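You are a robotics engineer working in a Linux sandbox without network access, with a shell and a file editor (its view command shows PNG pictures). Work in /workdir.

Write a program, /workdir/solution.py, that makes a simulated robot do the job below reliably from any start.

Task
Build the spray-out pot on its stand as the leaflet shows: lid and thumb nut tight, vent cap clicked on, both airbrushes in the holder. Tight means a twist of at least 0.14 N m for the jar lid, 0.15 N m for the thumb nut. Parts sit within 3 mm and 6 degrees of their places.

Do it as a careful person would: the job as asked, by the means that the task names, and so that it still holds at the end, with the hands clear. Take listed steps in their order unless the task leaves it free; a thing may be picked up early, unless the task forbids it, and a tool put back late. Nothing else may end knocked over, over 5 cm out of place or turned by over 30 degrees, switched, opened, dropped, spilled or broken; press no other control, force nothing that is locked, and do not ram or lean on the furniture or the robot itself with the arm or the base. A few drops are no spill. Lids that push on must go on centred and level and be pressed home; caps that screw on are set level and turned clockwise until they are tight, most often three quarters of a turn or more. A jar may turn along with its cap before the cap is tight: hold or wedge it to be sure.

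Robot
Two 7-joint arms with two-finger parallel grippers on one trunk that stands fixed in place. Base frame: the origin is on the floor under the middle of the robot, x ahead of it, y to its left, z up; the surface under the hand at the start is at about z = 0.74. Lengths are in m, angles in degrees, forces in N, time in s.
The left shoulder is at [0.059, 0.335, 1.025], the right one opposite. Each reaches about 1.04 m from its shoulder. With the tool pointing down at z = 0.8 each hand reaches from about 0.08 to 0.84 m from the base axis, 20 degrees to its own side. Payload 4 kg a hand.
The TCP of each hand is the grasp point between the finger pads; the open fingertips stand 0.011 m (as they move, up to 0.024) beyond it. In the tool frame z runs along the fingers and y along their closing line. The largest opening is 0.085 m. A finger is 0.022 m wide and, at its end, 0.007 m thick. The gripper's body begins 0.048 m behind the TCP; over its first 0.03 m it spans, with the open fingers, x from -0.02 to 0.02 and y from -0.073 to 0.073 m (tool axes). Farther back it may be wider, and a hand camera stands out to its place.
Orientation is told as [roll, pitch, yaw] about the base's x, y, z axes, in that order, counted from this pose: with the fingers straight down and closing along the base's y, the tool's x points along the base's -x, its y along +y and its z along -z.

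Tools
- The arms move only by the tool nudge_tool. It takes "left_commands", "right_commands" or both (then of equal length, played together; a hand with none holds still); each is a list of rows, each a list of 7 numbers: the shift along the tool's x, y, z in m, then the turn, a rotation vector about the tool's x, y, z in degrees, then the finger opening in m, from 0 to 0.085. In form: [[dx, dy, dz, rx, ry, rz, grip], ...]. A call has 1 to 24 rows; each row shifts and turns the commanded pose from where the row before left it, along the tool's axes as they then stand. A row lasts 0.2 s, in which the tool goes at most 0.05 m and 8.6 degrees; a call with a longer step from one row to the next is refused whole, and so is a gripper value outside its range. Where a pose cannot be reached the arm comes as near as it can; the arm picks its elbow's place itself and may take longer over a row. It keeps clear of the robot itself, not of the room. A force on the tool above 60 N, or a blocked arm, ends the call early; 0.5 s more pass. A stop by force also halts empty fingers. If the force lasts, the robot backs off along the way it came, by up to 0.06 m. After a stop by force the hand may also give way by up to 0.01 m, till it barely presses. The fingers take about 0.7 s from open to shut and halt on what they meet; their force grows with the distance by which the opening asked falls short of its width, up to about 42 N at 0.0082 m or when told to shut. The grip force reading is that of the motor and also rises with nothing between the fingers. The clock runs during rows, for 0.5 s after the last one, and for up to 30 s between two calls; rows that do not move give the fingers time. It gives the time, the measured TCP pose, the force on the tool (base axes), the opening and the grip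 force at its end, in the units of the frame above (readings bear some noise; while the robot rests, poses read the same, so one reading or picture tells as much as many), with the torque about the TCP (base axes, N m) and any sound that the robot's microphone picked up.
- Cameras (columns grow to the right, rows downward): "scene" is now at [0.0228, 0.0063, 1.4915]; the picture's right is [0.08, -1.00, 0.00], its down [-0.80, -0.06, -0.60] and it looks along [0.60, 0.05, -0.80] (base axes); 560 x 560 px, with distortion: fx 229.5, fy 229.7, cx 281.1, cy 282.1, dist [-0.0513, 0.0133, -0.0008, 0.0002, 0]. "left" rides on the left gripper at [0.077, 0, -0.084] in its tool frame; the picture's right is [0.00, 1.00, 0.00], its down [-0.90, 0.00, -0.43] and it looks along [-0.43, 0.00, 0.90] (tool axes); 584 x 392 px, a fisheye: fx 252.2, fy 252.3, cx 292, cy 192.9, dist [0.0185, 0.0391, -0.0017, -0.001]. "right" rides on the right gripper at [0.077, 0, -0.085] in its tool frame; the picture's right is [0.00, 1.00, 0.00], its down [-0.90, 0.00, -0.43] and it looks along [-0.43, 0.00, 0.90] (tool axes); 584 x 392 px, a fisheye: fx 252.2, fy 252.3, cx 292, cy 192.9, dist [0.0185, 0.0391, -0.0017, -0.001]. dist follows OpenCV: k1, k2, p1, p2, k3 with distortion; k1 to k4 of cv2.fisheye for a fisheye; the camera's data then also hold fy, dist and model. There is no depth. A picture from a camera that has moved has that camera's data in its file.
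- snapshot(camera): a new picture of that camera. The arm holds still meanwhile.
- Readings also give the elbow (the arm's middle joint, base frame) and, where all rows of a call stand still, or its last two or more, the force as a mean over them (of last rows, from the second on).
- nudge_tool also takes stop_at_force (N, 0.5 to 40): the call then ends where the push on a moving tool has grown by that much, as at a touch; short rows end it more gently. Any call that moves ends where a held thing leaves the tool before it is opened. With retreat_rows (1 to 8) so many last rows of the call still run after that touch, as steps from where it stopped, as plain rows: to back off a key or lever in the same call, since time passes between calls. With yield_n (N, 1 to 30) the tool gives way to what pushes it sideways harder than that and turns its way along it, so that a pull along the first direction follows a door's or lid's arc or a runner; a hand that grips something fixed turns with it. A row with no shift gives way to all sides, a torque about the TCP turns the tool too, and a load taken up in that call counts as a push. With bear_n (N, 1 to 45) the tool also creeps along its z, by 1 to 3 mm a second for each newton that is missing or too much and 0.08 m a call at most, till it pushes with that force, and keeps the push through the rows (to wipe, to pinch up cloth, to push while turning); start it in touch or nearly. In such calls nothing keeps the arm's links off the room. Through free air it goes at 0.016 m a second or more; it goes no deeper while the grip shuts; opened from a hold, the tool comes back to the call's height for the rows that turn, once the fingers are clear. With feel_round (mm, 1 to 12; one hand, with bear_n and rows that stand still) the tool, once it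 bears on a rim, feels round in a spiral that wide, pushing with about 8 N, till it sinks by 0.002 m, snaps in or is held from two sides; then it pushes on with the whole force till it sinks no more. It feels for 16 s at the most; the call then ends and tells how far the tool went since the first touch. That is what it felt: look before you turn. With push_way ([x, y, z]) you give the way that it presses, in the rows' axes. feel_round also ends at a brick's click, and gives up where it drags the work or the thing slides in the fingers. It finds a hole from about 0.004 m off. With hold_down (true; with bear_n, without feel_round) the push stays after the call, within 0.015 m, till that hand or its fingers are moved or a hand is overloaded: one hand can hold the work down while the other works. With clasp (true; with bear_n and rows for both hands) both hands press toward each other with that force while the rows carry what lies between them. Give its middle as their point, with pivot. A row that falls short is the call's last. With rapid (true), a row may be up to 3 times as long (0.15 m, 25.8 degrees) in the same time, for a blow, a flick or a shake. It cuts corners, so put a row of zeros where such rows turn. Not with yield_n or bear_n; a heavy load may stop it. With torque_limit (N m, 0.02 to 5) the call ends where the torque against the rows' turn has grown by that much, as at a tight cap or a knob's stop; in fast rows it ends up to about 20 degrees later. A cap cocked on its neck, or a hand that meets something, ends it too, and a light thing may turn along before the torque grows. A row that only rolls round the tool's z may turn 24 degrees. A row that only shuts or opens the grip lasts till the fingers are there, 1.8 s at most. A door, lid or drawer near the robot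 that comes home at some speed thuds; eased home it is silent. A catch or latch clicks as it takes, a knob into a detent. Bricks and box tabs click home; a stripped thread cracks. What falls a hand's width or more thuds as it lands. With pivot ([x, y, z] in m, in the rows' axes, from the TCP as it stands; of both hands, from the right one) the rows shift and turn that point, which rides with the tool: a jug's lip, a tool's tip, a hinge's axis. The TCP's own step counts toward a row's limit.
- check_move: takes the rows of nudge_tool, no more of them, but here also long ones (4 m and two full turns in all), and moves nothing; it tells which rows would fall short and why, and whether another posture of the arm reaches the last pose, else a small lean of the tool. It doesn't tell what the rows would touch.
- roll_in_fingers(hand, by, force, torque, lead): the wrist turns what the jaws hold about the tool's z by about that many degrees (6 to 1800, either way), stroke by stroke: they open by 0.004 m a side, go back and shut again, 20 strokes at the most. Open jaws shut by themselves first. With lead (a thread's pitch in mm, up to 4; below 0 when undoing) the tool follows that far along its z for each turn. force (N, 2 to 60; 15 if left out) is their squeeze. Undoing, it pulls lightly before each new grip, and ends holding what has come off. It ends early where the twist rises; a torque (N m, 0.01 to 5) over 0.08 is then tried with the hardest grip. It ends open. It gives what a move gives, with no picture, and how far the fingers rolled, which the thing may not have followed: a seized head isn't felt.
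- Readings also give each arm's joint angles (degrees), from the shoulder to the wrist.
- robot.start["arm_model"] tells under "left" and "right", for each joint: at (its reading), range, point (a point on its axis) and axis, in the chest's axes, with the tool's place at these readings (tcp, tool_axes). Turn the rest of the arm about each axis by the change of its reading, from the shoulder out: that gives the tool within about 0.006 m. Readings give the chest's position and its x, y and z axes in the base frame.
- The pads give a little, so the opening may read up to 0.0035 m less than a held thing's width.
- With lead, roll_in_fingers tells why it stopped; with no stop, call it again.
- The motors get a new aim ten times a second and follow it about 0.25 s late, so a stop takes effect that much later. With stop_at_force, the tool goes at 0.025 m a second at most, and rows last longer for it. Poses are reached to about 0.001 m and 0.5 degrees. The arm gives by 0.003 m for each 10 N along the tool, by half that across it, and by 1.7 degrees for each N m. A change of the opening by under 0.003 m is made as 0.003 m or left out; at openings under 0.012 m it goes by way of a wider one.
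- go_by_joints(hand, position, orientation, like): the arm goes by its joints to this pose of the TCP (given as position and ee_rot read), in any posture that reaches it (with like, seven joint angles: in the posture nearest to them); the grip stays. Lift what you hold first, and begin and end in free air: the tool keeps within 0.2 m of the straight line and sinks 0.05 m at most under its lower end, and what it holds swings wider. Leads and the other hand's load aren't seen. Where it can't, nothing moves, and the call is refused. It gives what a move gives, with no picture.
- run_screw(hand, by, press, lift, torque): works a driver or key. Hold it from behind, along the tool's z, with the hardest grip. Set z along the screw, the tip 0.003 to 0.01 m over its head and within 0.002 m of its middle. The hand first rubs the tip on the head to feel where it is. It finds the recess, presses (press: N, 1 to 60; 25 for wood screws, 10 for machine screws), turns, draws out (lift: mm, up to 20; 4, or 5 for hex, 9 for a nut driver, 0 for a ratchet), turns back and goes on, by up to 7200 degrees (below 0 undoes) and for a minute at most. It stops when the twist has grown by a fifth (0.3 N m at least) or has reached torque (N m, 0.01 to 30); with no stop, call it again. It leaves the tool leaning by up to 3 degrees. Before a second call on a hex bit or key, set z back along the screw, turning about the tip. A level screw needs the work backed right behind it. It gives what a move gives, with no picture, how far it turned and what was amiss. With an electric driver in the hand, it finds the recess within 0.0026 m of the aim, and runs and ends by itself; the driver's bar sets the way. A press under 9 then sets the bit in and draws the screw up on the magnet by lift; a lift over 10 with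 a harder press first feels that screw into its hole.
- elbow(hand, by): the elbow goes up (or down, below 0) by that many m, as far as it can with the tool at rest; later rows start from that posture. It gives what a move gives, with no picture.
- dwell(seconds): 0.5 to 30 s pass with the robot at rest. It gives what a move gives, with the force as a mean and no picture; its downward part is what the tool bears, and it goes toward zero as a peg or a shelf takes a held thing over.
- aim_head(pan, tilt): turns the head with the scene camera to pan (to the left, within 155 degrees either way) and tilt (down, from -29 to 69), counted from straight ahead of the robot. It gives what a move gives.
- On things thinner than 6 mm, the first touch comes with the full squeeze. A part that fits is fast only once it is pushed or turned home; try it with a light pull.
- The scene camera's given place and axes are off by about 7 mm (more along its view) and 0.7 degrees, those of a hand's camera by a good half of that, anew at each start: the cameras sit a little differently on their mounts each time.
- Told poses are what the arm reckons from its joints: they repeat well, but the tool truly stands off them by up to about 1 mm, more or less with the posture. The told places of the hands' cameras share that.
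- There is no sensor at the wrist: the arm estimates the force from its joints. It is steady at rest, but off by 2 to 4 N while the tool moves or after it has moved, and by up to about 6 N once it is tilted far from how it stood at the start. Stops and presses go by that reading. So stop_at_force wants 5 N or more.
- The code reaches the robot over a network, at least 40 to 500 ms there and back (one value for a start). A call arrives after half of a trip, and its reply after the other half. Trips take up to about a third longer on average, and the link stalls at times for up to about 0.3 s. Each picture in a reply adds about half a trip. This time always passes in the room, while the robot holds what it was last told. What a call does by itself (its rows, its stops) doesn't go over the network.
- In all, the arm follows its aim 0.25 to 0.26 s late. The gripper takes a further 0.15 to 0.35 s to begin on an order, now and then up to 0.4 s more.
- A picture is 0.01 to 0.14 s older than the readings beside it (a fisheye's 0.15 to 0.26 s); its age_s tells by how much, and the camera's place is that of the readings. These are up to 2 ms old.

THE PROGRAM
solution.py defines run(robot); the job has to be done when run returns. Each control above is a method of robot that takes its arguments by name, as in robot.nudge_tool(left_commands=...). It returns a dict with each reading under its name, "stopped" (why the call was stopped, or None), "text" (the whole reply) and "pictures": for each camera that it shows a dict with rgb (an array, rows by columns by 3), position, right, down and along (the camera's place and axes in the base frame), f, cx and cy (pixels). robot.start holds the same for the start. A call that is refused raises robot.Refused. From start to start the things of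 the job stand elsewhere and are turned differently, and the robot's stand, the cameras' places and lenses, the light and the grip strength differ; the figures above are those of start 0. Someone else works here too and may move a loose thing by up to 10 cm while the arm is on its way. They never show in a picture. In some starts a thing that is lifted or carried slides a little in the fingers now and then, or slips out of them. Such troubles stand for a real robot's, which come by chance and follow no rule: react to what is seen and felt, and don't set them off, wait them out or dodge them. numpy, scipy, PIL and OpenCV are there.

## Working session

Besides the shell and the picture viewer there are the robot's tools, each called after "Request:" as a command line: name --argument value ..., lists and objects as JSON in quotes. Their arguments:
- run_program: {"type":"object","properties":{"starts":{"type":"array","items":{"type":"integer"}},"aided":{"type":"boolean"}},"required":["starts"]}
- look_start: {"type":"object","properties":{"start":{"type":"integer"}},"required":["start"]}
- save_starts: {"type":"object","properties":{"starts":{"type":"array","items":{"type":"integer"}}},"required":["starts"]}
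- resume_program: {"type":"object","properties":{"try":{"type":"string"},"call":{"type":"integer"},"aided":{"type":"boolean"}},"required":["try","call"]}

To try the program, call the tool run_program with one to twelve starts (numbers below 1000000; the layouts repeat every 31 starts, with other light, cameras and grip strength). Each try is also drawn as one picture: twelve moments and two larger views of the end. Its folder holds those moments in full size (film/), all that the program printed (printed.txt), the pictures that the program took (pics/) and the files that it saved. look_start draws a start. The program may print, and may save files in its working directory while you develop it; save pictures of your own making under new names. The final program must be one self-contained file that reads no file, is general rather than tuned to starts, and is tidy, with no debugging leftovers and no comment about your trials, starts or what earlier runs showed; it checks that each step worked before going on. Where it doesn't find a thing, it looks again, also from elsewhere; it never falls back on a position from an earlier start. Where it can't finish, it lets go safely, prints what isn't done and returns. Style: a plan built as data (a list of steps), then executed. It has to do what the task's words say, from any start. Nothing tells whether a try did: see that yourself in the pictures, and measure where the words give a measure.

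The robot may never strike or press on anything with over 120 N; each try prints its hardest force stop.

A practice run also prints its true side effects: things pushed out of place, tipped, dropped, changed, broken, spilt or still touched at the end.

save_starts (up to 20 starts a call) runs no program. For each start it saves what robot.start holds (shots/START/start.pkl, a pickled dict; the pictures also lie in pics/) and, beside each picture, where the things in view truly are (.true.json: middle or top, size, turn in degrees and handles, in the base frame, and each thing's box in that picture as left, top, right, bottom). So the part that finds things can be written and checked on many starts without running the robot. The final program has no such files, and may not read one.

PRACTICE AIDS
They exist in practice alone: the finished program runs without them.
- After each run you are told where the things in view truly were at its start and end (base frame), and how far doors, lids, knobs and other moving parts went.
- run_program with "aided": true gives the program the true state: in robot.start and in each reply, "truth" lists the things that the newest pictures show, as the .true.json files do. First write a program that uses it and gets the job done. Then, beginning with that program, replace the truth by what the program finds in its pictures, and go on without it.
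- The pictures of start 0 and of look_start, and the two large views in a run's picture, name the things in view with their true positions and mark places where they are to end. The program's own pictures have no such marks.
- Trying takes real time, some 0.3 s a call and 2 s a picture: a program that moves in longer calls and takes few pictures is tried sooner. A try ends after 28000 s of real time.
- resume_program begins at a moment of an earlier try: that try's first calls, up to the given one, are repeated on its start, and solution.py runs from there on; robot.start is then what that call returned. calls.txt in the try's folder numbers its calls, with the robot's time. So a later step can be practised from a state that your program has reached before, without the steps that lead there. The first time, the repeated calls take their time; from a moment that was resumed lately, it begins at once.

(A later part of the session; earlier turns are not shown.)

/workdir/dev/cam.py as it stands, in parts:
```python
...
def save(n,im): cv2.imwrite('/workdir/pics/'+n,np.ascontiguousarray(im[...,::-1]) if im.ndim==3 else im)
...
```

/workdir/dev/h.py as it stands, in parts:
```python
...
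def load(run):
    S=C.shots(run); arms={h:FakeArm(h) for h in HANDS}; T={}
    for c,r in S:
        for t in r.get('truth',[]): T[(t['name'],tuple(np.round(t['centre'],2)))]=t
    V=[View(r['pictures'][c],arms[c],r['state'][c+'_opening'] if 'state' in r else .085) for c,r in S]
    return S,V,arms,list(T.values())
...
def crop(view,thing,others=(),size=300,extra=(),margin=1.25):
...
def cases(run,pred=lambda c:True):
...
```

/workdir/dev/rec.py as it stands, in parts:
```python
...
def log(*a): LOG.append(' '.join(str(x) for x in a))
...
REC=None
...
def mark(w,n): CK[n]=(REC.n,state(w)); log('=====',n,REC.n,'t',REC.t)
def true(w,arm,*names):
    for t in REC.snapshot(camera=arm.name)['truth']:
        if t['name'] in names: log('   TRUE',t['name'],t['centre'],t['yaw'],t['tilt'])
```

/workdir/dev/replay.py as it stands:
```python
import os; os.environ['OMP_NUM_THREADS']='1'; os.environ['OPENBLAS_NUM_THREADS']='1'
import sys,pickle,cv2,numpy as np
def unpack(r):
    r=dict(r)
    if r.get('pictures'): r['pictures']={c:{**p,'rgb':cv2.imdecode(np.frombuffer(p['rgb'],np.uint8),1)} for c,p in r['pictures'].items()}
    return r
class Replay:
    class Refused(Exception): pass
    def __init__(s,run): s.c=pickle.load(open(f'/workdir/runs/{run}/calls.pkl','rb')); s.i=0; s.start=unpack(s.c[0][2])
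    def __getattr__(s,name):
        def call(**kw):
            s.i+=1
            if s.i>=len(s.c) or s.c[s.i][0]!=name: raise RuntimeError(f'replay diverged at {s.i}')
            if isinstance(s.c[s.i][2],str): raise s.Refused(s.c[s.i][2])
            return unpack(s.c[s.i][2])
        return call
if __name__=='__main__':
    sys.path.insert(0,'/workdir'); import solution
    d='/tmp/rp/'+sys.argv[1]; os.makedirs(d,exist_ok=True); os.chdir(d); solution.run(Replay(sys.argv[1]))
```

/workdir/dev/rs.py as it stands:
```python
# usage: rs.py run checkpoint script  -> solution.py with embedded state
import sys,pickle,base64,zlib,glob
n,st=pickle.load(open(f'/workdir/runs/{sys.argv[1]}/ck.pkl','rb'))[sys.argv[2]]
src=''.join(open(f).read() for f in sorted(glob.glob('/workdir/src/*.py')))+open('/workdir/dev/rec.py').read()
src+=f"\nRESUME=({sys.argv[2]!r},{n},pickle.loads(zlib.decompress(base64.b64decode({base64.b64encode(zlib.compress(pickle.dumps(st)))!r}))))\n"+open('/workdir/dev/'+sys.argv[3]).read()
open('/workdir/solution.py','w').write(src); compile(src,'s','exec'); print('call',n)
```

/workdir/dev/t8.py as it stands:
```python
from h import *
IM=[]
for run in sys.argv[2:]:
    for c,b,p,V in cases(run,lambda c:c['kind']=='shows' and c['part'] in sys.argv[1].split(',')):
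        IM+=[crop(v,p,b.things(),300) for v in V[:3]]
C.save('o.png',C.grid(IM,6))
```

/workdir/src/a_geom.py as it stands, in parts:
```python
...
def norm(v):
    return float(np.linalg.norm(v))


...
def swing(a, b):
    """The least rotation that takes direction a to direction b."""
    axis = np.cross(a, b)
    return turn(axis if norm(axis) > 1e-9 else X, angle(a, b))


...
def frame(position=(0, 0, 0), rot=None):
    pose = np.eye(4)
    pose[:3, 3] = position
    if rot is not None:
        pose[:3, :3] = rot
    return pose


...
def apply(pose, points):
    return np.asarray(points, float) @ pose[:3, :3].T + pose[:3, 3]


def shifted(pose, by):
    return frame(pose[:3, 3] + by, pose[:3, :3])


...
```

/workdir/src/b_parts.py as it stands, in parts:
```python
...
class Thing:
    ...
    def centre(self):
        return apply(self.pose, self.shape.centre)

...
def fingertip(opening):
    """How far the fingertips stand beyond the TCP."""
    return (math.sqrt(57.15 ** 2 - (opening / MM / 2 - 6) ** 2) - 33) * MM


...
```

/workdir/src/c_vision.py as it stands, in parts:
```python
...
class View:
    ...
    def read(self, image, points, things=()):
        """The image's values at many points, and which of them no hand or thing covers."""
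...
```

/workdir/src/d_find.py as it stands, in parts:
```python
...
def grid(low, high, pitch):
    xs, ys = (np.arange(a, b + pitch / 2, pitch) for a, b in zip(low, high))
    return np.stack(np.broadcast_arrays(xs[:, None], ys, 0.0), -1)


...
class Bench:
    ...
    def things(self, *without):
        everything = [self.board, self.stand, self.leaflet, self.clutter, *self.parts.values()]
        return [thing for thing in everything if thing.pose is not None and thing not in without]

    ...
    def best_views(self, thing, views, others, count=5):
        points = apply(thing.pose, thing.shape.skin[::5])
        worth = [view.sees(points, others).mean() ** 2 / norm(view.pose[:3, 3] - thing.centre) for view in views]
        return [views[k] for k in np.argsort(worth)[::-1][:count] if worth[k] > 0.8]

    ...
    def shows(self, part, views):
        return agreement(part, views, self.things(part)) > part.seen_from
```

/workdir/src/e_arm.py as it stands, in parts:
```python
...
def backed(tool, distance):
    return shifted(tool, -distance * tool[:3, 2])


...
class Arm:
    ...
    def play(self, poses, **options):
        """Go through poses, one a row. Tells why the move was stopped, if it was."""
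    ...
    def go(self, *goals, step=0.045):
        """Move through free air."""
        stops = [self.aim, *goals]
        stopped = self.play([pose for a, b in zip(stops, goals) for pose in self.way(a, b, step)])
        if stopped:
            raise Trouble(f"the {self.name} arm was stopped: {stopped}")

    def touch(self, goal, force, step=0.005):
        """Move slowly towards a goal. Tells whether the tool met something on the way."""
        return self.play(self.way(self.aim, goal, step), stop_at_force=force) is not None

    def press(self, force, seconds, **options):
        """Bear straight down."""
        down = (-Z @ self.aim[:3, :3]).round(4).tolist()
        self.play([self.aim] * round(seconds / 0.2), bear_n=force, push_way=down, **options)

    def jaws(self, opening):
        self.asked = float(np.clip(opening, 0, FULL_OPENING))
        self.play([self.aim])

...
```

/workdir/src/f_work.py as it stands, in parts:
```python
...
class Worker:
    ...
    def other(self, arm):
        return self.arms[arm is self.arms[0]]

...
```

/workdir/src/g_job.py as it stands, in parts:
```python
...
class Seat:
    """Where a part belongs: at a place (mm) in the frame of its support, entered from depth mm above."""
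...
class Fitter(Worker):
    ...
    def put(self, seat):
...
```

```bash
cd /workdir/dev && python3 - <<'EOF'
from h import *
IM=[]
for c,b,p,V in cases('017_start7',lambda c:c['part']=='filter'):
    IM+=[crop(v,p,b.things(),300,margin=1.7) for v in V]
for c,b,p,V in cases('010_start7',lambda c:c['part']=='filter'):
    print(p.pose,b.board.pose); IM+=[crop(v,p,b.things(),300,margin=1.7) for v in b.best_views(p,V,b.things(p))]
C.save('o.png',C.grid(IM,6))
EOF
```

```text
[[ 0.8761 -0.0278 -0.4813  0.4657]
 [ 0.0351  0.9994  0.0063  0.054 ]
 [ 0.4808 -0.0224  0.8765  0.7451]
 [ 0.      0.      0.      1.    ]] [[ 1.      0.0019  0.0003  0.5627]
 [-0.0019  1.     -0.0002  0.1001]
 [-0.0003  0.0002  1.      0.7455]
 [ 0.      0.      0.      1.    ]]
```

View /workdir/pics/o.png

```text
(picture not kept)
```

```bash
cd /workdir && ls runs | tail -3 && sed -i 's/return agreement(part, views, self.things(part)) > part.seen_from/return agreement(part, views, self.things(part)) > min(part.seen_from, 0.27)/' src/d_find.py && cat > dev/x6.py <<'EOF'
@experiment
def run(w):
    b=w.bench; lid=b.parts['lid']; cap=b.parts['vent cap']; arm,holder=w.arms
    w.put(Seat('filter','lid',(0,0,26),6)); true(w,arm,'vent filter','jar lid')
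    mark(w,'cap')
    try: w.put(Seat('vent cap','lid',(0,0,30),13))
    except Trouble as e: log('TROUBLE',e)
    true(w,arm,'vent filter','vent cap','jar lid')
    mark(w,'press')
    arm=min(w.arms,key=lambda a:norm(a.aim[:2,3]-cap.centre[:2])); eye=w.other(arm)
    arm.jaws(.008); top=apply(cap.pose,Z*.0196)
    pose=frame(top+Z*fingertip(.008),swing(arm.aim[:3,2],-Z)@arm.aim[:3,:3])
    arm.go(backed(pose,.008)); arm.touch(backed(pose,-.004),6,.002)
    for f in (10,15,20,25,30,35,45):
        arm.press(f,1.6); true(w,eye,'vent cap','jar lid')
    arm.go(backed(pose,.03)); true(w,eye,'vent filter','vent cap','jar lid','pot stand')
EOF
python3 dev/rs.py 017_start7 filter x6.py
```

```text
015_start7
016_start7
017_start7
call 156
```

Request:
resume_program --try "017_start7" --call 156 --aided true

```text
start 7: the program ran to its end; ended at 433 s after 69 calls; force stops 0; side effects: none; picture: runs/018_start7/film.png
truly, at the start (base frame, m): jar middle [0.763, 0.38, 0.778], turned 152.0 degrees; splash guard middle [0.489, 0.401, 0.765], turned -38.0 degrees; vent filter middle [0.462, 0.054, 0.752], turned 114.0 degrees; square post middle [0.708, -0.15, 0.8], turned -90.0 degrees; holder bar middle [0.717, -0.022, 0.754], turned 70.0 degrees; red-handled airbrush middle [0.452, -0.102, 0.751], turned 39.0 degrees; red-handled airbrush middle [0.542, -0.243, 0.75], turned 35.0 degrees; jar lid middle [0.583, 0.401, 0.763], turned 92.0 degrees; vent cap middle [0.691, 0.282, 0.756], turned 60.0 degrees; thumb nut middle [0.679, -0.11, 0.753], turned 113.0 degrees; pot stand middle [0.563, 0.1, 0.765], turned -90.0 degrees; pot board middle [0.608, 0.1, 0.751], turned -90.0 degrees; ink middle [0.488, -0.395, 0.777], turned -90.0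 degrees; fixative middle [0.558, -0.43, 0.777], turned -90.0 degrees; pot leaflet middle [0.872, 0.049, 0.873], turned -89.0 degrees; thinner middle [0.493, -0.465, 0.777], turned -90.0 degrees
truly, at the end (base frame, m): jar middle [0.564, 0.162, 0.792], turned 152.0 degrees; square post middle [0.708, -0.15, 0.8], turned -90.0 degrees; holder bar middle [0.717, -0.022, 0.754], turned 70.0 degrees; red-handled airbrush middle [0.452, -0.102, 0.751], turned 39.0 degrees; red-handled airbrush middle [0.543, -0.243, 0.75], turned 35.0 degrees; jar lid middle [0.562, 0.161, 0.833], turned -65.0 degrees; vent cap middle [0.564, 0.162, 0.853], turned 54.0 degrees; thumb nut middle [0.679, -0.11, 0.753], turned 113.0 degrees; pot stand middle [0.564, 0.1, 0.765], turned -90.0 degrees; pot board middle [0.608, 0.1, 0.751], turned -90.0 degrees; pot leaflet middle [0.872, 0.049, 0.873], turned -89.0 degrees
Traceback (most recent call last):
  File "solution.py", line 1487, in run
    try: body(w); CK['end']=(REC.n,state(w))
         ~~~~^^^
  File "solution.py", line 1514, in run
    arm.go(backed(pose,.03)); true(w,eye,'vent filter','vent cap','jar lid','pot stand')
    ~~~~~~^^^^^^^^^^^^^^^^^^
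  File "solution.py", line 950, in go
    raise Trouble(f"the {self.name} arm was stopped: {stopped}")
<run_path>.Trouble: the left arm was stopped: it fell short
```

```bash
cd /workdir && cat runs/018_start7/log.txt | cut -c1-330 | grep -v -e snap -e 'nudge . n[0-9]*  ' | head -48; grep -B2 Traceback runs/018_start7/log.txt | cut -c1-500; cd dev; python3 t8.py "filter,vent cap" 018_start7
```

```text
CHOOSE filter left cost 3.2 open 0.044 take-tilt 40 give-tilt 12 tool [-2.5 -0.7 33.2] postures [  0.354  36.771 178.79 ] [  0.618  77.769 178.822] 1.5s
SHOWS filter True [0.34] [464.8  53.5 745. ] tilt 28.7 yaw 3.3 err [-1.  -0.6 -0. ] true tilt 29 yaw 112.0
  #163 t333.5 nudge l n3 {'stop_at_force': 9} [0.4463, 0.0536, 0.7741] [-11.1, -39.3, 22.9] F [-1.6, 0.0, -0.4] T [-0.1, -0.13, 0.27] op 0.044 0.1 
SHOWS filter True [0.46, 0.47] [562.1 162.  857.7] tilt 0.4 yaw 144.7 err [0.  0.  0.6] true tilt 1 yaw -102.0
HOLD change [ 0.5 -0.1  1. ] [ 0.1  0.2 -0. ] support [562.5 161.9 815.8] tilt 0.1 yaw 24.7 stand [562.4 100.4 745.8] tilt 0.0 yaw -0.2
  #174 t352.7 nudge l n8 {'stop_at_force': 6} [0.5652, 0.1601, 0.8784] [0.0, -12.3, 159.7] F [-0.7, 0.3, 2.1] T [0.07, -0.36, 0.21] op 0.0216 40.0 stopped in row 7 (left hand): TOUCH
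  #175 t369.9 nudge l n5 {'bear_n': 10, 'feel_round': 3} [0.5636, 0.1598, 0.8785] [-0.3, -11.5, 160.1] F [3.4, 1.2, 5.8] T [0.04, -0.12, 0.36] op 0.0216 40.4 the left tool went since the first touch: [-0.002, -0.0003, 0.0002]
SHOWS filter True [0.82, 0.71] [562.  161.5 843.1] tilt 1.0 yaw 145.0 err [ 0.2  0.5 -0. ] true tilt 0 yaw -100.0
   TRUE vent filter [0.562, 0.161, 0.851] -100.0 0
   TRUE jar lid [0.56, 0.161, 0.833] -64.0 0
===== cap 182 t 375.2
CHOOSE vent cap left cost -0.3 open 0.057 take-tilt 0 give-tilt 0 tool [ 0.   0.  32.5] postures [  0.637  60.594 201.975] [  0.557  58.479 208.744] 0.4s
SHOWS vent cap True [0.79] [691.1 282.2 745.5] tilt 0.3 yaw 2.2 err [ 0.   0.2 -0.7] true tilt 0 yaw 60.0
  #189 t389.1 nudge l n4 {'stop_at_force': 9} [0.6906, 0.2826, 0.7784] [0.1, 0.5, -162.8] F [0.3, -0.2, 1.4] T [0.13, -0.08, 0.19] op 0.0573 0.1 
SHOWS vent cap True [0.7, 0.73] [560.7 162.6 868.7] tilt 0.3 yaw -5.3 err [-0.3  0.6 -0.5] true tilt 1 yaw 53.0
HOLD change [-0.1 -0.  -0.3] [ 0.1  0.5 -0. ] support [562.1 161.7 815.9] tilt 0.3 yaw 25.9 stand [562.2 100.1 745.9] tilt 0.0 yaw -0.0
  #200 t405.8 nudge l n11 {'stop_at_force': 6} [0.5633, 0.1616, 0.8767] [0.0, 0.0, -169.1] F [-1.8, 0.8, 5.2] T [0.0, -0.06, 0.36] op 0.0351 39.7 
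SHOWS vent cap True [0.68, 0.83] [562.7 161.5 843.8] tilt 0.4 yaw -4.6 err [-0.3  0.5 -0.4] true tilt 0 yaw 54.0
   TRUE vent filter [0.562, 0.161, 0.851] -100.0 0
   TRUE jar lid [0.56, 0.161, 0.833] -64.0 0
   TRUE vent cap [0.563, 0.161, 0.854] 54.0 0
===== press 207 t 411.1
  #210 t415.7 nudge l n6 {'stop_at_force': 6} [0.5636, 0.1619, 0.8878] [0.0, -0.3, -169.1] F [-1.3, -0.2, 2.0] T [0.09, -0.13, 0.23] op 0.008 0.1 stopped in row 6 (left hand): TOUCH
  #211 t417.9 nudge l n8 {'bear_n': 10} [0.5638, 0.1617, 0.8875] [0.1, -0.1, -169.1] F [-2.2, 0.6, 10.2] T [0.12, -0.07, 0.16] op 0.008 0.1 
   TRUE jar lid [0.56, 0.16, 0.833] -64.0 0
   TRUE vent cap [0.563, 0.161, 0.854] 54.0 0
  #213 t420.2 nudge l n8 {'bear_n': 15} [0.564, 0.1619, 0.8873] [0.2, 0.0, -169.1] F [-2.7, 0.2, 14.8] T [0.12, -0.04, 0.16] op 0.008 0.1 
   TRUE jar lid [0.561, 0.16, 0.833] -64.0 0
   TRUE vent cap [0.563, 0.161, 0.854] 54.0 0
  #215 t422.6 nudge l n8 {'bear_n': 20} [0.5645, 0.1616, 0.8873] [0.2, 0.1, -169.1] F [-4.1, 1.4, 19.6] T [0.15, 0.02, 0.15] op 0.008 0.1 
   TRUE jar lid [0.561, 0.16, 0.833] -64.0 0
   TRUE vent cap [0.564, 0.161, 0.854] 54.0 0
  #217 t425.0 nudge l n8 {'bear_n': 25} [0.5649, 0.1618, 0.8871] [0.3, 0.2, -169.1] F [-4.9, 1.2, 26.0] T [0.18, 0.05, 0.14] op 0.008 0.3 
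   TRUE jar lid [0.562, 0.16, 0.833] -65.0 0
   TRUE vent cap [0.564, 0.161, 0.854] 54.0 0
   TRUE jar lid [0.562, 0.16, 0.833] -65.0 0
   TRUE vent cap [0.564, 0.161, 0.853] 54.0 0
  #221 t429.7 nudge l n8 {'bear_n': 35} [0.5651, 0.1619, 0.8859] [0.4, 0.3, -169.2] F [-7.6, 2.6, 35.9] T [0.26, 0.18, 0.15] op 0.0084 1.6 
   TRUE jar lid [0.562, 0.16, 0.833] -65.0 0
   TRUE vent cap [0.565, 0.161, 0.853] 54.0 0
  #223 t432.1 nudge l n8 {'bear_n': 45} [0.5656, 0.1616, 0.8859] [0.4, 0.3, -169.2] F [-10.4, 3.3, 45.3] T [0.3, 0.36, 0.14] op 0.0088 2.1 
   TRUE jar lid [0.563, 0.16, 0.833] -65.0 0
   TRUE vent cap [0.565, 0.161, 0.853] 54.0 0
Traceback (most recent call last):
  File "solution.py", line 1487, in run
    try: body(w); CK['end']=(REC.n,state(w))
         ~~~~^^^
  File "solution.py", line 1514, in run
   TRUE vent cap [0.565, 0.161, 0.853] 54.0 0
Traceback (most recent call last):
```

View /workdir/pics/o.png

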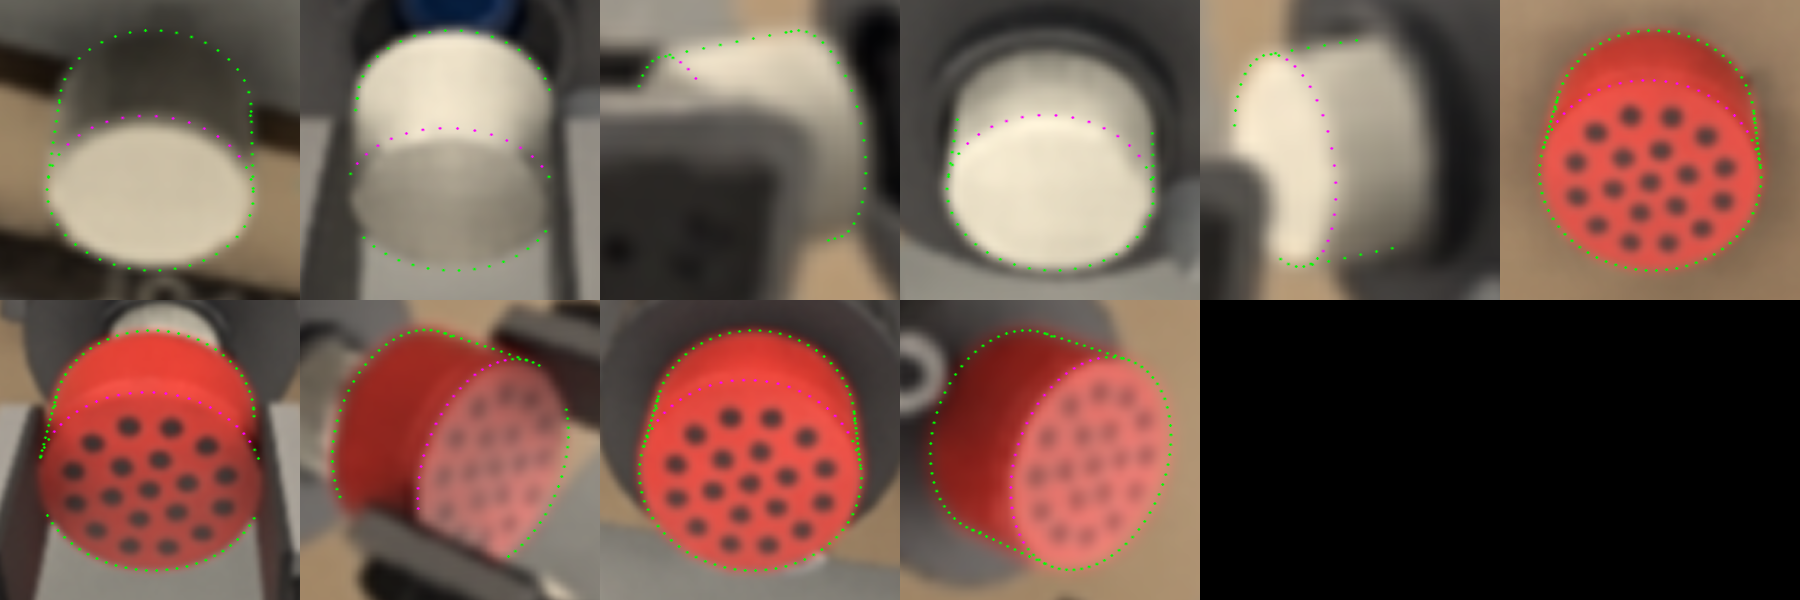

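```bash
cd /workdir && grep '#219' runs/018_start7/log.txt; python3 - <<'EOF'
import pickle
c=pickle.load(open('/workdir/runs/018_start7/calls.pkl','rb'))
r=c[219-156][2]; print({k:v for k,v in r.items() if not k.startswith(('left_','right_','chest','truth','text'))}); print(c[-1][1])
EOF
```

```text
  #219 t427.4 nudge l n8 {'bear_n': 30} [0.5648, 0.162, 0.886] [0.3, 0.2, -169.2] F [-5.8, 1.8, 29.7] T [0.23, 0.14, 0.17] op 0.0084 1.2 heard: snap
{'stopped': None, 'time': 427.4, "left joints allow a turn about the tool's z of": [250.0, -190.0], 'head pan, tilt': [7.8, 47.8], 'heard': 'snap', 'pictures': {}}
{'left_commands': [[-0.002755, -0.000304, -0.031635, 0.400288, -0.299613, -0.111476, 0.008]]}
```

```bash
cd /workdir && python3 - <<'EOF'
s=open('src/e_arm.py').read()
s=s.replace('''        """Bear straight down."""
        down = (-Z @ self.aim[:3, :3]).round(4).tolist()
        self.play([self.aim] * round(seconds / 0.2), bear_n=force, push_way=down, **options)
''','''        """Bear straight down, and ease off again."""
        down = (-Z @ self.aim[:3, :3]).round(4).tolist()
        self.play([self.aim] * round(seconds / 0.2), bear_n=force, push_way=down, **options)
        self.play([self.aim] * 8, bear_n=4, push_way=down)
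''')
open('src/e_arm.py','w').write(s)
EOF
cat > dev/x7.py <<'EOF'
@experiment
def run(w):
    b=w.bench; left,arm=w.arms; nut=b.parts['thumb nut']
    arm.asked=.036; nut.pose=shifted(nut.pose,-.006*Z); arm.go(backed(arm.aim,.03))
    for n,y in (('first airbrush',40),('second airbrush',-40)):
        mark(w,n); w.put(Seat(n,'holder bar',(0,y,32),17)); true(w,arm,'red-handled airbrush','holder bar')
EOF
python3 dev/rs.py 016_start7 end x7.py
```

```text
call 200
```

Request:
resume_program --try "016_start7" --call 200 --aided true

```text
start 7: the program ran to its end; ended at 662 s after 78 calls; force stops 0; side effects: none; picture: runs/019_start7/film.png
truly, at the start (base frame, m): jar middle [0.763, 0.38, 0.778], turned 152.0 degrees; splash guard middle [0.489, 0.401, 0.765], turned -38.0 degrees; vent filter middle [0.462, 0.054, 0.752], turned 114.0 degrees; square post middle [0.708, -0.15, 0.8], turned -90.0 degrees; holder bar middle [0.717, -0.022, 0.754], turned 70.0 degrees; red-handled airbrush middle [0.452, -0.102, 0.751], turned 39.0 degrees; red-handled airbrush middle [0.542, -0.243, 0.75], turned 35.0 degrees; jar lid middle [0.583, 0.401, 0.763], turned 92.0 degrees; vent cap middle [0.691, 0.282, 0.756], turned 60.0 degrees; thumb nut middle [0.679, -0.11, 0.753], turned 113.0 degrees; pot stand middle [0.563, 0.1, 0.765], turned -90.0 degrees; pot board middle [0.608, 0.1, 0.751], turned -90.0 degrees; ink middle [0.488, -0.395, 0.777], turned -90.0 degrees; fixative middle [0.558, -0.43, 0.777], turned -90.0 degrees; pot leaflet middle [0.872, 0.049, 0.873], turned -89.0 degrees; thinner middle [0.493, -0.465, 0.777], turned -90.0 degrees
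truly, at the end (base frame, m): jar middle [0.563, 0.162, 0.792], turned 94.0 degrees; splash guard middle [0.563, 0.163, 0.819], turned -69.0 degrees; vent filter middle [0.461, 0.053, 0.752], turned 113.0 degrees; square post middle [0.562, 0.042, 0.812], turned -90.0 degrees; holder bar middle [0.562, 0.042, 0.851], turned 89.0 degrees; red-handled airbrush middle [0.567, 0.002, 0.874], turned -91.0 degrees; red-handled airbrush middle [0.569, 0.081, 0.874], turned -94.0 degrees; jar lid middle [0.565, 0.161, 0.838], turned 57.0 degrees; vent cap middle [0.691, 0.282, 0.756], turned 60.0 degrees; thumb nut middle [0.562, 0.042, 0.862], turned 109.0 degrees; pot stand middle [0.563, 0.1, 0.765], turned -90.0 degrees; pot board middle [0.608, 0.1, 0.751], turned -90.0 degrees; pot leaflet middle [0.872, 0.049, 0.873], turned -89.0 degrees; ink middle [0.488, -0.395, 0.777], turned -90.0 degrees; fixative middle [0.558, -0.43, 0.777], turned -90.0 degrees; thinner middle [0.493, -0.465, 0.777], turned -90.0 degrees
```

```bash
cd /workdir && cat runs/019_start7/log.txt | cut -c1-260 | grep -v -e snap -e 'nudge . n[0-9]*  ' | head -48; cd dev; python3 t8.py "first airbrush,second airbrush" 019_start7
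```

```text
===== first airbrush 201 t 535.0
CHOOSE first airbrush left cost 7.0 open 0.033 take-tilt 10 give-tilt 85 tool [44.6 20.8  1.8] postures [  0.67   56.865 153.178] [  0.62   97.397 309.647] 0.9s
SHOWS first airbrush True [0.64] [ 544.5 -248.2  749.7] tilt 84.3 yaw 107.8 err [-0.8  0.2 -0.3] true tilt 81 yaw 35.0
  #208 t548.3 nudge l n5 {'stop_at_force': 9} [0.5316, -0.2066, 0.7719] [-0.9, 10.2, 107.6] F [-1.8, 2.1, 2.3] T [-0.26, -0.21, 0.4] op 0.0328 0.0 
SHOWS first airbrush True [0.53, 0.57] [561.4  81.4 902.6] tilt 0.4 yaw 1.7 err [ 0.5  0.6 -0.9] true tilt 2 yaw -88.0
HOLD change [-0.1 -0.1  0.5] [-0.  -0.4  0.4] support [562.1  41.9 842.7] tilt 0.1 yaw -2.7 stand [562.1  99.8 745.9] tilt 0.0 yaw -0.3
  #220 t572.8 nudge l n13 {'stop_at_force': 6} [0.6103, 0.1012, 0.8763] [-85.4, 1.3, -15.0] F [-0.6, -0.6, 2.8] T [0.01, -0.22, 0.15] op 0.0108 39.6 stopped in row 13 (left hand): TOUCH
SHOWS first airbrush True [0.65, 0.6] [563.   84.5 874.2] tilt 1.1 yaw -3.9 err [ 0.1  0.1 -0.2] true tilt 2 yaw -94.0
   TRUE holder bar [0.562, 0.044, 0.851] 89.0 2
   TRUE red-handled airbrush [0.452, -0.102, 0.751] 39.0 95
   TRUE red-handled airbrush [0.569, 0.084, 0.873] -94.0 2
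===== second airbrush 227 t 577.5
CHOOSE second airbrush None 2.0s
CHOOSE second airbrush right cost 4.0 open 0.033 take-tilt 11 give-tilt 85 tool [29.4 20.8  1.8] postures [  0.428  29.531 205.575] [  0.535  88.892 244.178] 2.0s
SHOWS second airbrush True [0.64] [450.7 -96.8 750.5] tilt 93.8 yaw -98.2 err [-0.7 -1.  -1. ] true tilt 95 yaw 39.0
  #235 t599.6 nudge r n8 {'stop_at_force': 9} [0.4432, -0.128, 0.7675] [8.9, -6.6, -100.3] F [0.3, -0.3, 0.8] T [-0.19, 0.2, 0.04] op 0.0332 0.1 
SHOWS second airbrush True [0.63, 0.71] [561.3   1.9 901.4] tilt 0.2 yaw 177.3 err [-0.7  0.2 -0.1] true tilt 1 yaw 87.0
HOLD change [ 1.1  0.3 -0.8] [-0.   0.1  0. ] support [562.   43.5 843. ] tilt 1.0 yaw -1.1 stand [561.9  99.8 745.9] tilt 0.0 yaw -0.0
  #246 t617.1 nudge r n13 {'stop_at_force': 6} [0.5302, -0.016, 0.8776] [-85.2, -1.3, -169.1] F [-1.0, 3.5, -2.0] T [0.33, 0.25, 0.08] op 0.0112 39.4 stopped in row 13 (right hand): TOUCH
SHOWS second airbrush True [0.66, 0.69] [563.5   1.7 875. ] tilt 4.1 yaw 178.1 err [-0.7 -0.1 -1. ] true tilt 4 yaw 88.0
CHOOSE second airbrush left cost 3.8 open 0.034 take-tilt 4 give-tilt 0 tool [ 4.   0.  15.1] postures [ 0.644 75.434 29.838] [  0.63   69.68  211.942] 0.3s
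SHOWS second airbrush True [0.76] [563.6   1.7 875. ] tilt 4.1 yaw 178.2 err [-0.6 -0.1 -1. ] true tilt 4 yaw 88.0
  #259 t634.7 nudge l n10 {'stop_at_force': 9} [0.5617, 0.0017, 0.8907] [-0.1, 3.7, -1.9] F [-0.2, 1.7, 1.2] T [-0.21, 0.1, 0.48] op 0.0336 0.1 
SHOWS second airbrush True [0.73, 0.56] [561.2   3.8 901.8] tilt 0.6 yaw -1.2 err [-0.7 -0.3 -0.7] true tilt 1 yaw -91.0
HOLD change [ 0.7 -0.2  0.5] [-0.2  0.3  0.2] support [561.9  43.8 843.1] tilt 1.0 yaw -1.1 stand [562.3 100.  746. ] tilt 0.0 yaw -0.4
  #271 t655.3 nudge l n13 {'stop_at_force': 6} [0.565, 0.0029, 0.8908] [-0.3, -0.2, 178.9] F [-1.2, -0.5, 4.5] T [-0.3, 0.01, 0.3] op 0.012 39.0 
SHOWS second airbrush True [0.7, 0.69] [560.8   2.  874.7] tilt 1.8 yaw -0.9 err [-0.1 -0.1 -0.7] true tilt 1 yaw -91.0
   TRUE holder bar [0.562, 0.042, 0.851] 89.0 0
   TRUE red-handled airbrush [0.567, 0.002, 0.874] -91.0 1
   TRUE red-handled airbrush [0.569, 0.081, 0.874] -94.0 1
```

View /workdir/pics/o.png

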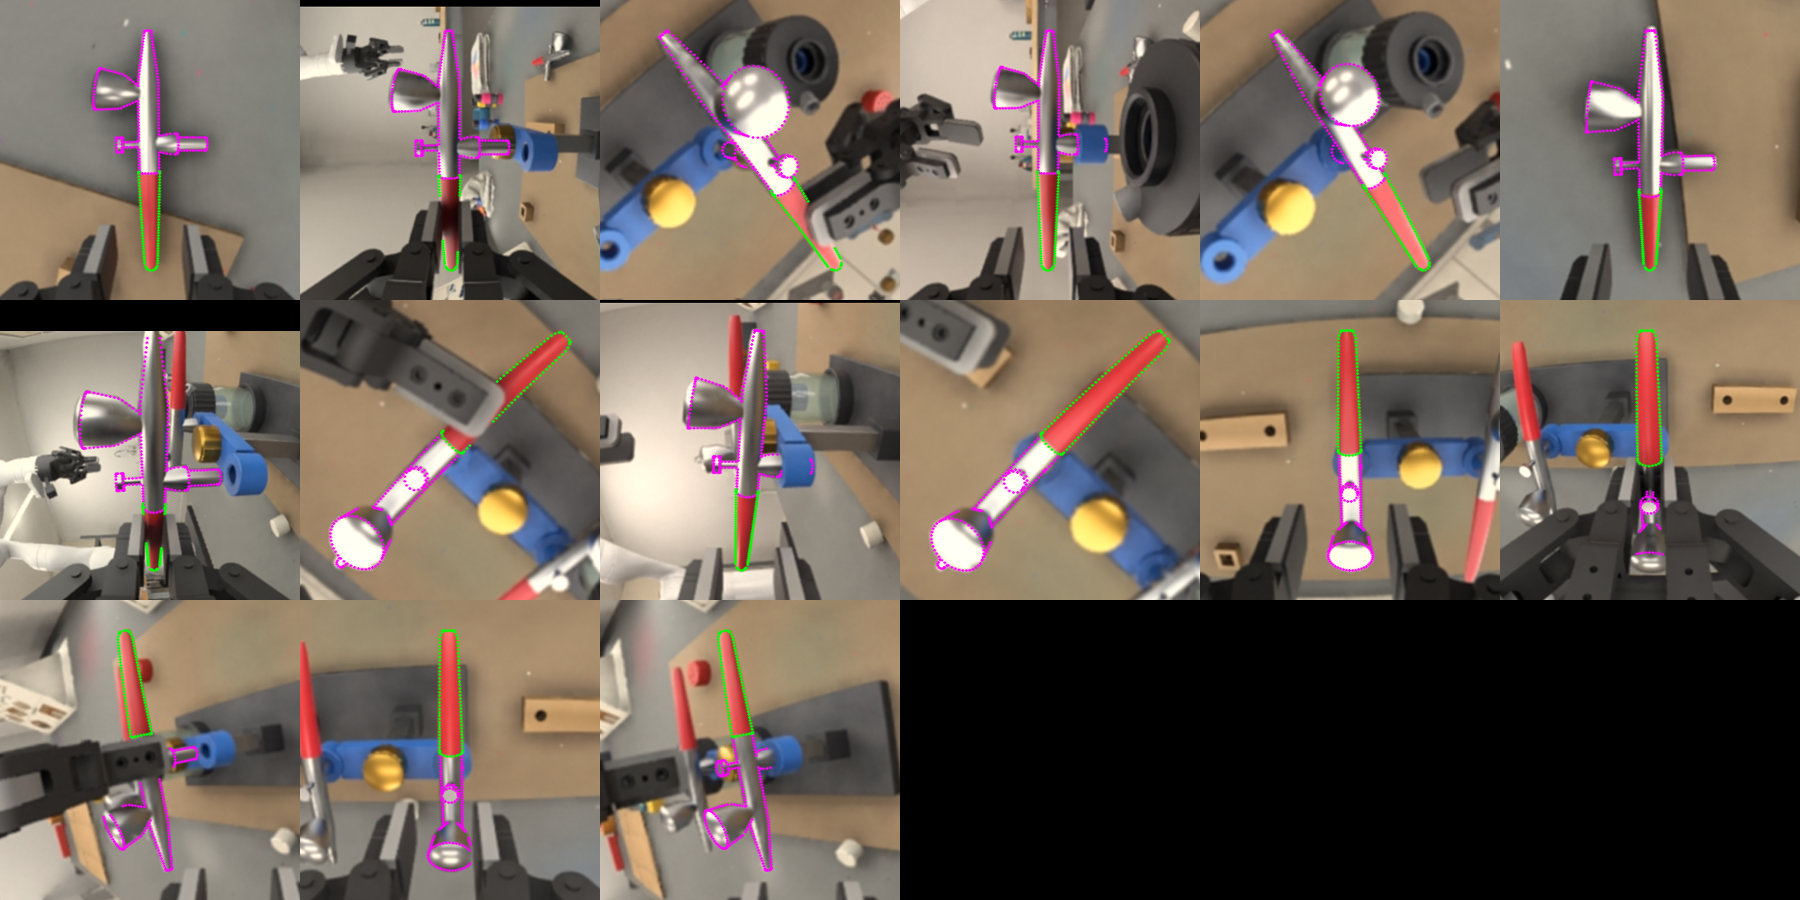

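```bash
cd /workdir && cat > dev/x8.py <<'EOF'
@experiment
def run(w):
    eye,arm=w.arms
    for tq in (.25,.35,.45,.6,1.0):
        r=REC.roll_in_fingers(hand='right',by=60,force=25,torque=tq,lead=1.0)
        true(w,eye,'thumb nut','square post','pot stand')
EOF
python3 dev/rs.py 016_start7 end x8.py
```

```text
call 200
```

Request:
resume_program --try "016_start7" --call 200 --aided true

```text
start 7: the program ran to its end; ended at 590 s after 10 calls; force stops 0; side effects: none; picture: runs/020_start7/film.png
truly, at the start (base frame, m): jar middle [0.763, 0.38, 0.778], turned 152.0 degrees; splash guard middle [0.489, 0.401, 0.765], turned -38.0 degrees; vent filter middle [0.462, 0.054, 0.752], turned 114.0 degrees; square post middle [0.708, -0.15, 0.8], turned -90.0 degrees; holder bar middle [0.717, -0.022, 0.754], turned 70.0 degrees; red-handled airbrush middle [0.452, -0.102, 0.751], turned 39.0 degrees; red-handled airbrush middle [0.542, -0.243, 0.75], turned 35.0 degrees; jar lid middle [0.583, 0.401, 0.763], turned 92.0 degrees; vent cap middle [0.691, 0.282, 0.756], turned 60.0 degrees; thumb nut middle [0.679, -0.11, 0.753], turned 113.0 degrees; pot stand middle [0.563, 0.1, 0.765], turned -90.0 degrees; pot board middle [0.608, 0.1, 0.751], turned -90.0 degrees; ink middle [0.488, -0.395, 0.777], turned -90.0 degrees; fixative middle [0.558, -0.43, 0.777], turned -90.0 degrees; pot leaflet middle [0.872, 0.049, 0.873], turned -89.0 degrees; thinner middle [0.493, -0.465, 0.777], turned -90.0 degrees
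truly, at the end (base frame, m): jar middle [0.563, 0.162, 0.792], turned 94.0 degrees; splash guard middle [0.563, 0.163, 0.819], turned -69.0 degrees; vent filter middle [0.461, 0.053, 0.752], turned 113.0 degrees; square post middle [0.562, 0.042, 0.812], turned -93.0 degrees; holder bar middle [0.562, 0.042, 0.851], turned 87.0 degrees; red-handled airbrush middle [0.452, -0.102, 0.751], turned 39.0 degrees; red-handled airbrush middle [0.542, -0.243, 0.75], turned 35.0 degrees; jar lid middle [0.565, 0.161, 0.838], turned 57.0 degrees; vent cap middle [0.691, 0.282, 0.756], turned 60.0 degrees; thumb nut middle [0.562, 0.042, 0.862], turned 102.0 degrees; pot stand middle [0.563, 0.1, 0.765], turned -90.0 degrees; pot board middle [0.608, 0.1, 0.751], turned -90.0 degrees; pot leaflet middle [0.872, 0.049, 0.873], turned -89.0 degrees; pad box middle [0.523, 0.605, 0.754], turned -2.0 degrees
```

```bash
cd /workdir && cat runs/020_start7/log.txt | grep -v -e snap | sed 's/F \[.*op//'
```

```text
  #201 t546.1 roll_ r n0 {'by': 60, 'force': 25, 'torque': 0.25, 'lead': 1.0} [0.561, 0.0411, 0.8803] [-0.4, 1.0, -148.5] ped: the twist at the wrist rose to the torque asked for
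   TRUE square post [0.562, 0.042, 0.812] -93.0 0
   TRUE thumb nut [0.562, 0.042, 0.862] 101.0 0
   TRUE pot stand [0.563, 0.1, 0.765] -90.0 0
  #203 t558.4 roll_ r n0 {'by': 60, 'force': 25, 'torque': 0.35, 'lead': 1.0} [0.5609, 0.0412, 0.8803] [-0.2, 1.0, -151.9] ped: the twist at the wrist rose to the torque asked for
   TRUE square post [0.562, 0.042, 0.812] -93.0 0
   TRUE thumb nut [0.562, 0.042, 0.862] 101.0 0
   TRUE pot stand [0.563, 0.1, 0.765] -90.0 0
  #205 t575.0 roll_ r n0 {'by': 60, 'force': 25, 'torque': 0.45, 'lead': 1.0} [0.5613, 0.0406, 0.8802] [-0.4, 0.9, -177.0]  0.0377 0.1 fingers rolled: 60.0 | strokes: 2
   TRUE square post [0.562, 0.042, 0.812] -92.0 0
   TRUE thumb nut [0.562, 0.042, 0.862] 102.0 0
   TRUE pot stand [0.563, 0.1, 0.765] -90.0 0
  #207 t582.7 roll_ r n0 {'by': 60, 'force': 25, 'torque': 0.6, 'lead': 1.0} [0.5613, 0.0413, 0.8799] [-0.9, -0.3, 123.3]  0.0384 0.0 fingers rolled: 60.0 | strokes: 1
   TRUE square post [0.562, 0.042, 0.812] -93.0 0
   TRUE thumb nut [0.562, 0.042, 0.862] 102.0 0
   TRUE pot stand [0.563, 0.1, 0.765] -90.0 0
  #209 t590.2 roll_ r n0 {'by': 60, 'force': 25, 'torque': 1.0, 'lead': 1.0} [0.5623, 0.0413, 0.8795] [-0.6, -1.0, 63.4]  0.0364 0.0 fingers rolled: 60.0 | strokes: 1
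   TRUE square post [0.562, 0.042, 0.812] -93.0 0
   TRUE thumb nut [0.562, 0.042, 0.862] 102.0 0
   TRUE pot stand [0.563, 0.1, 0.765] -90.0 0
```

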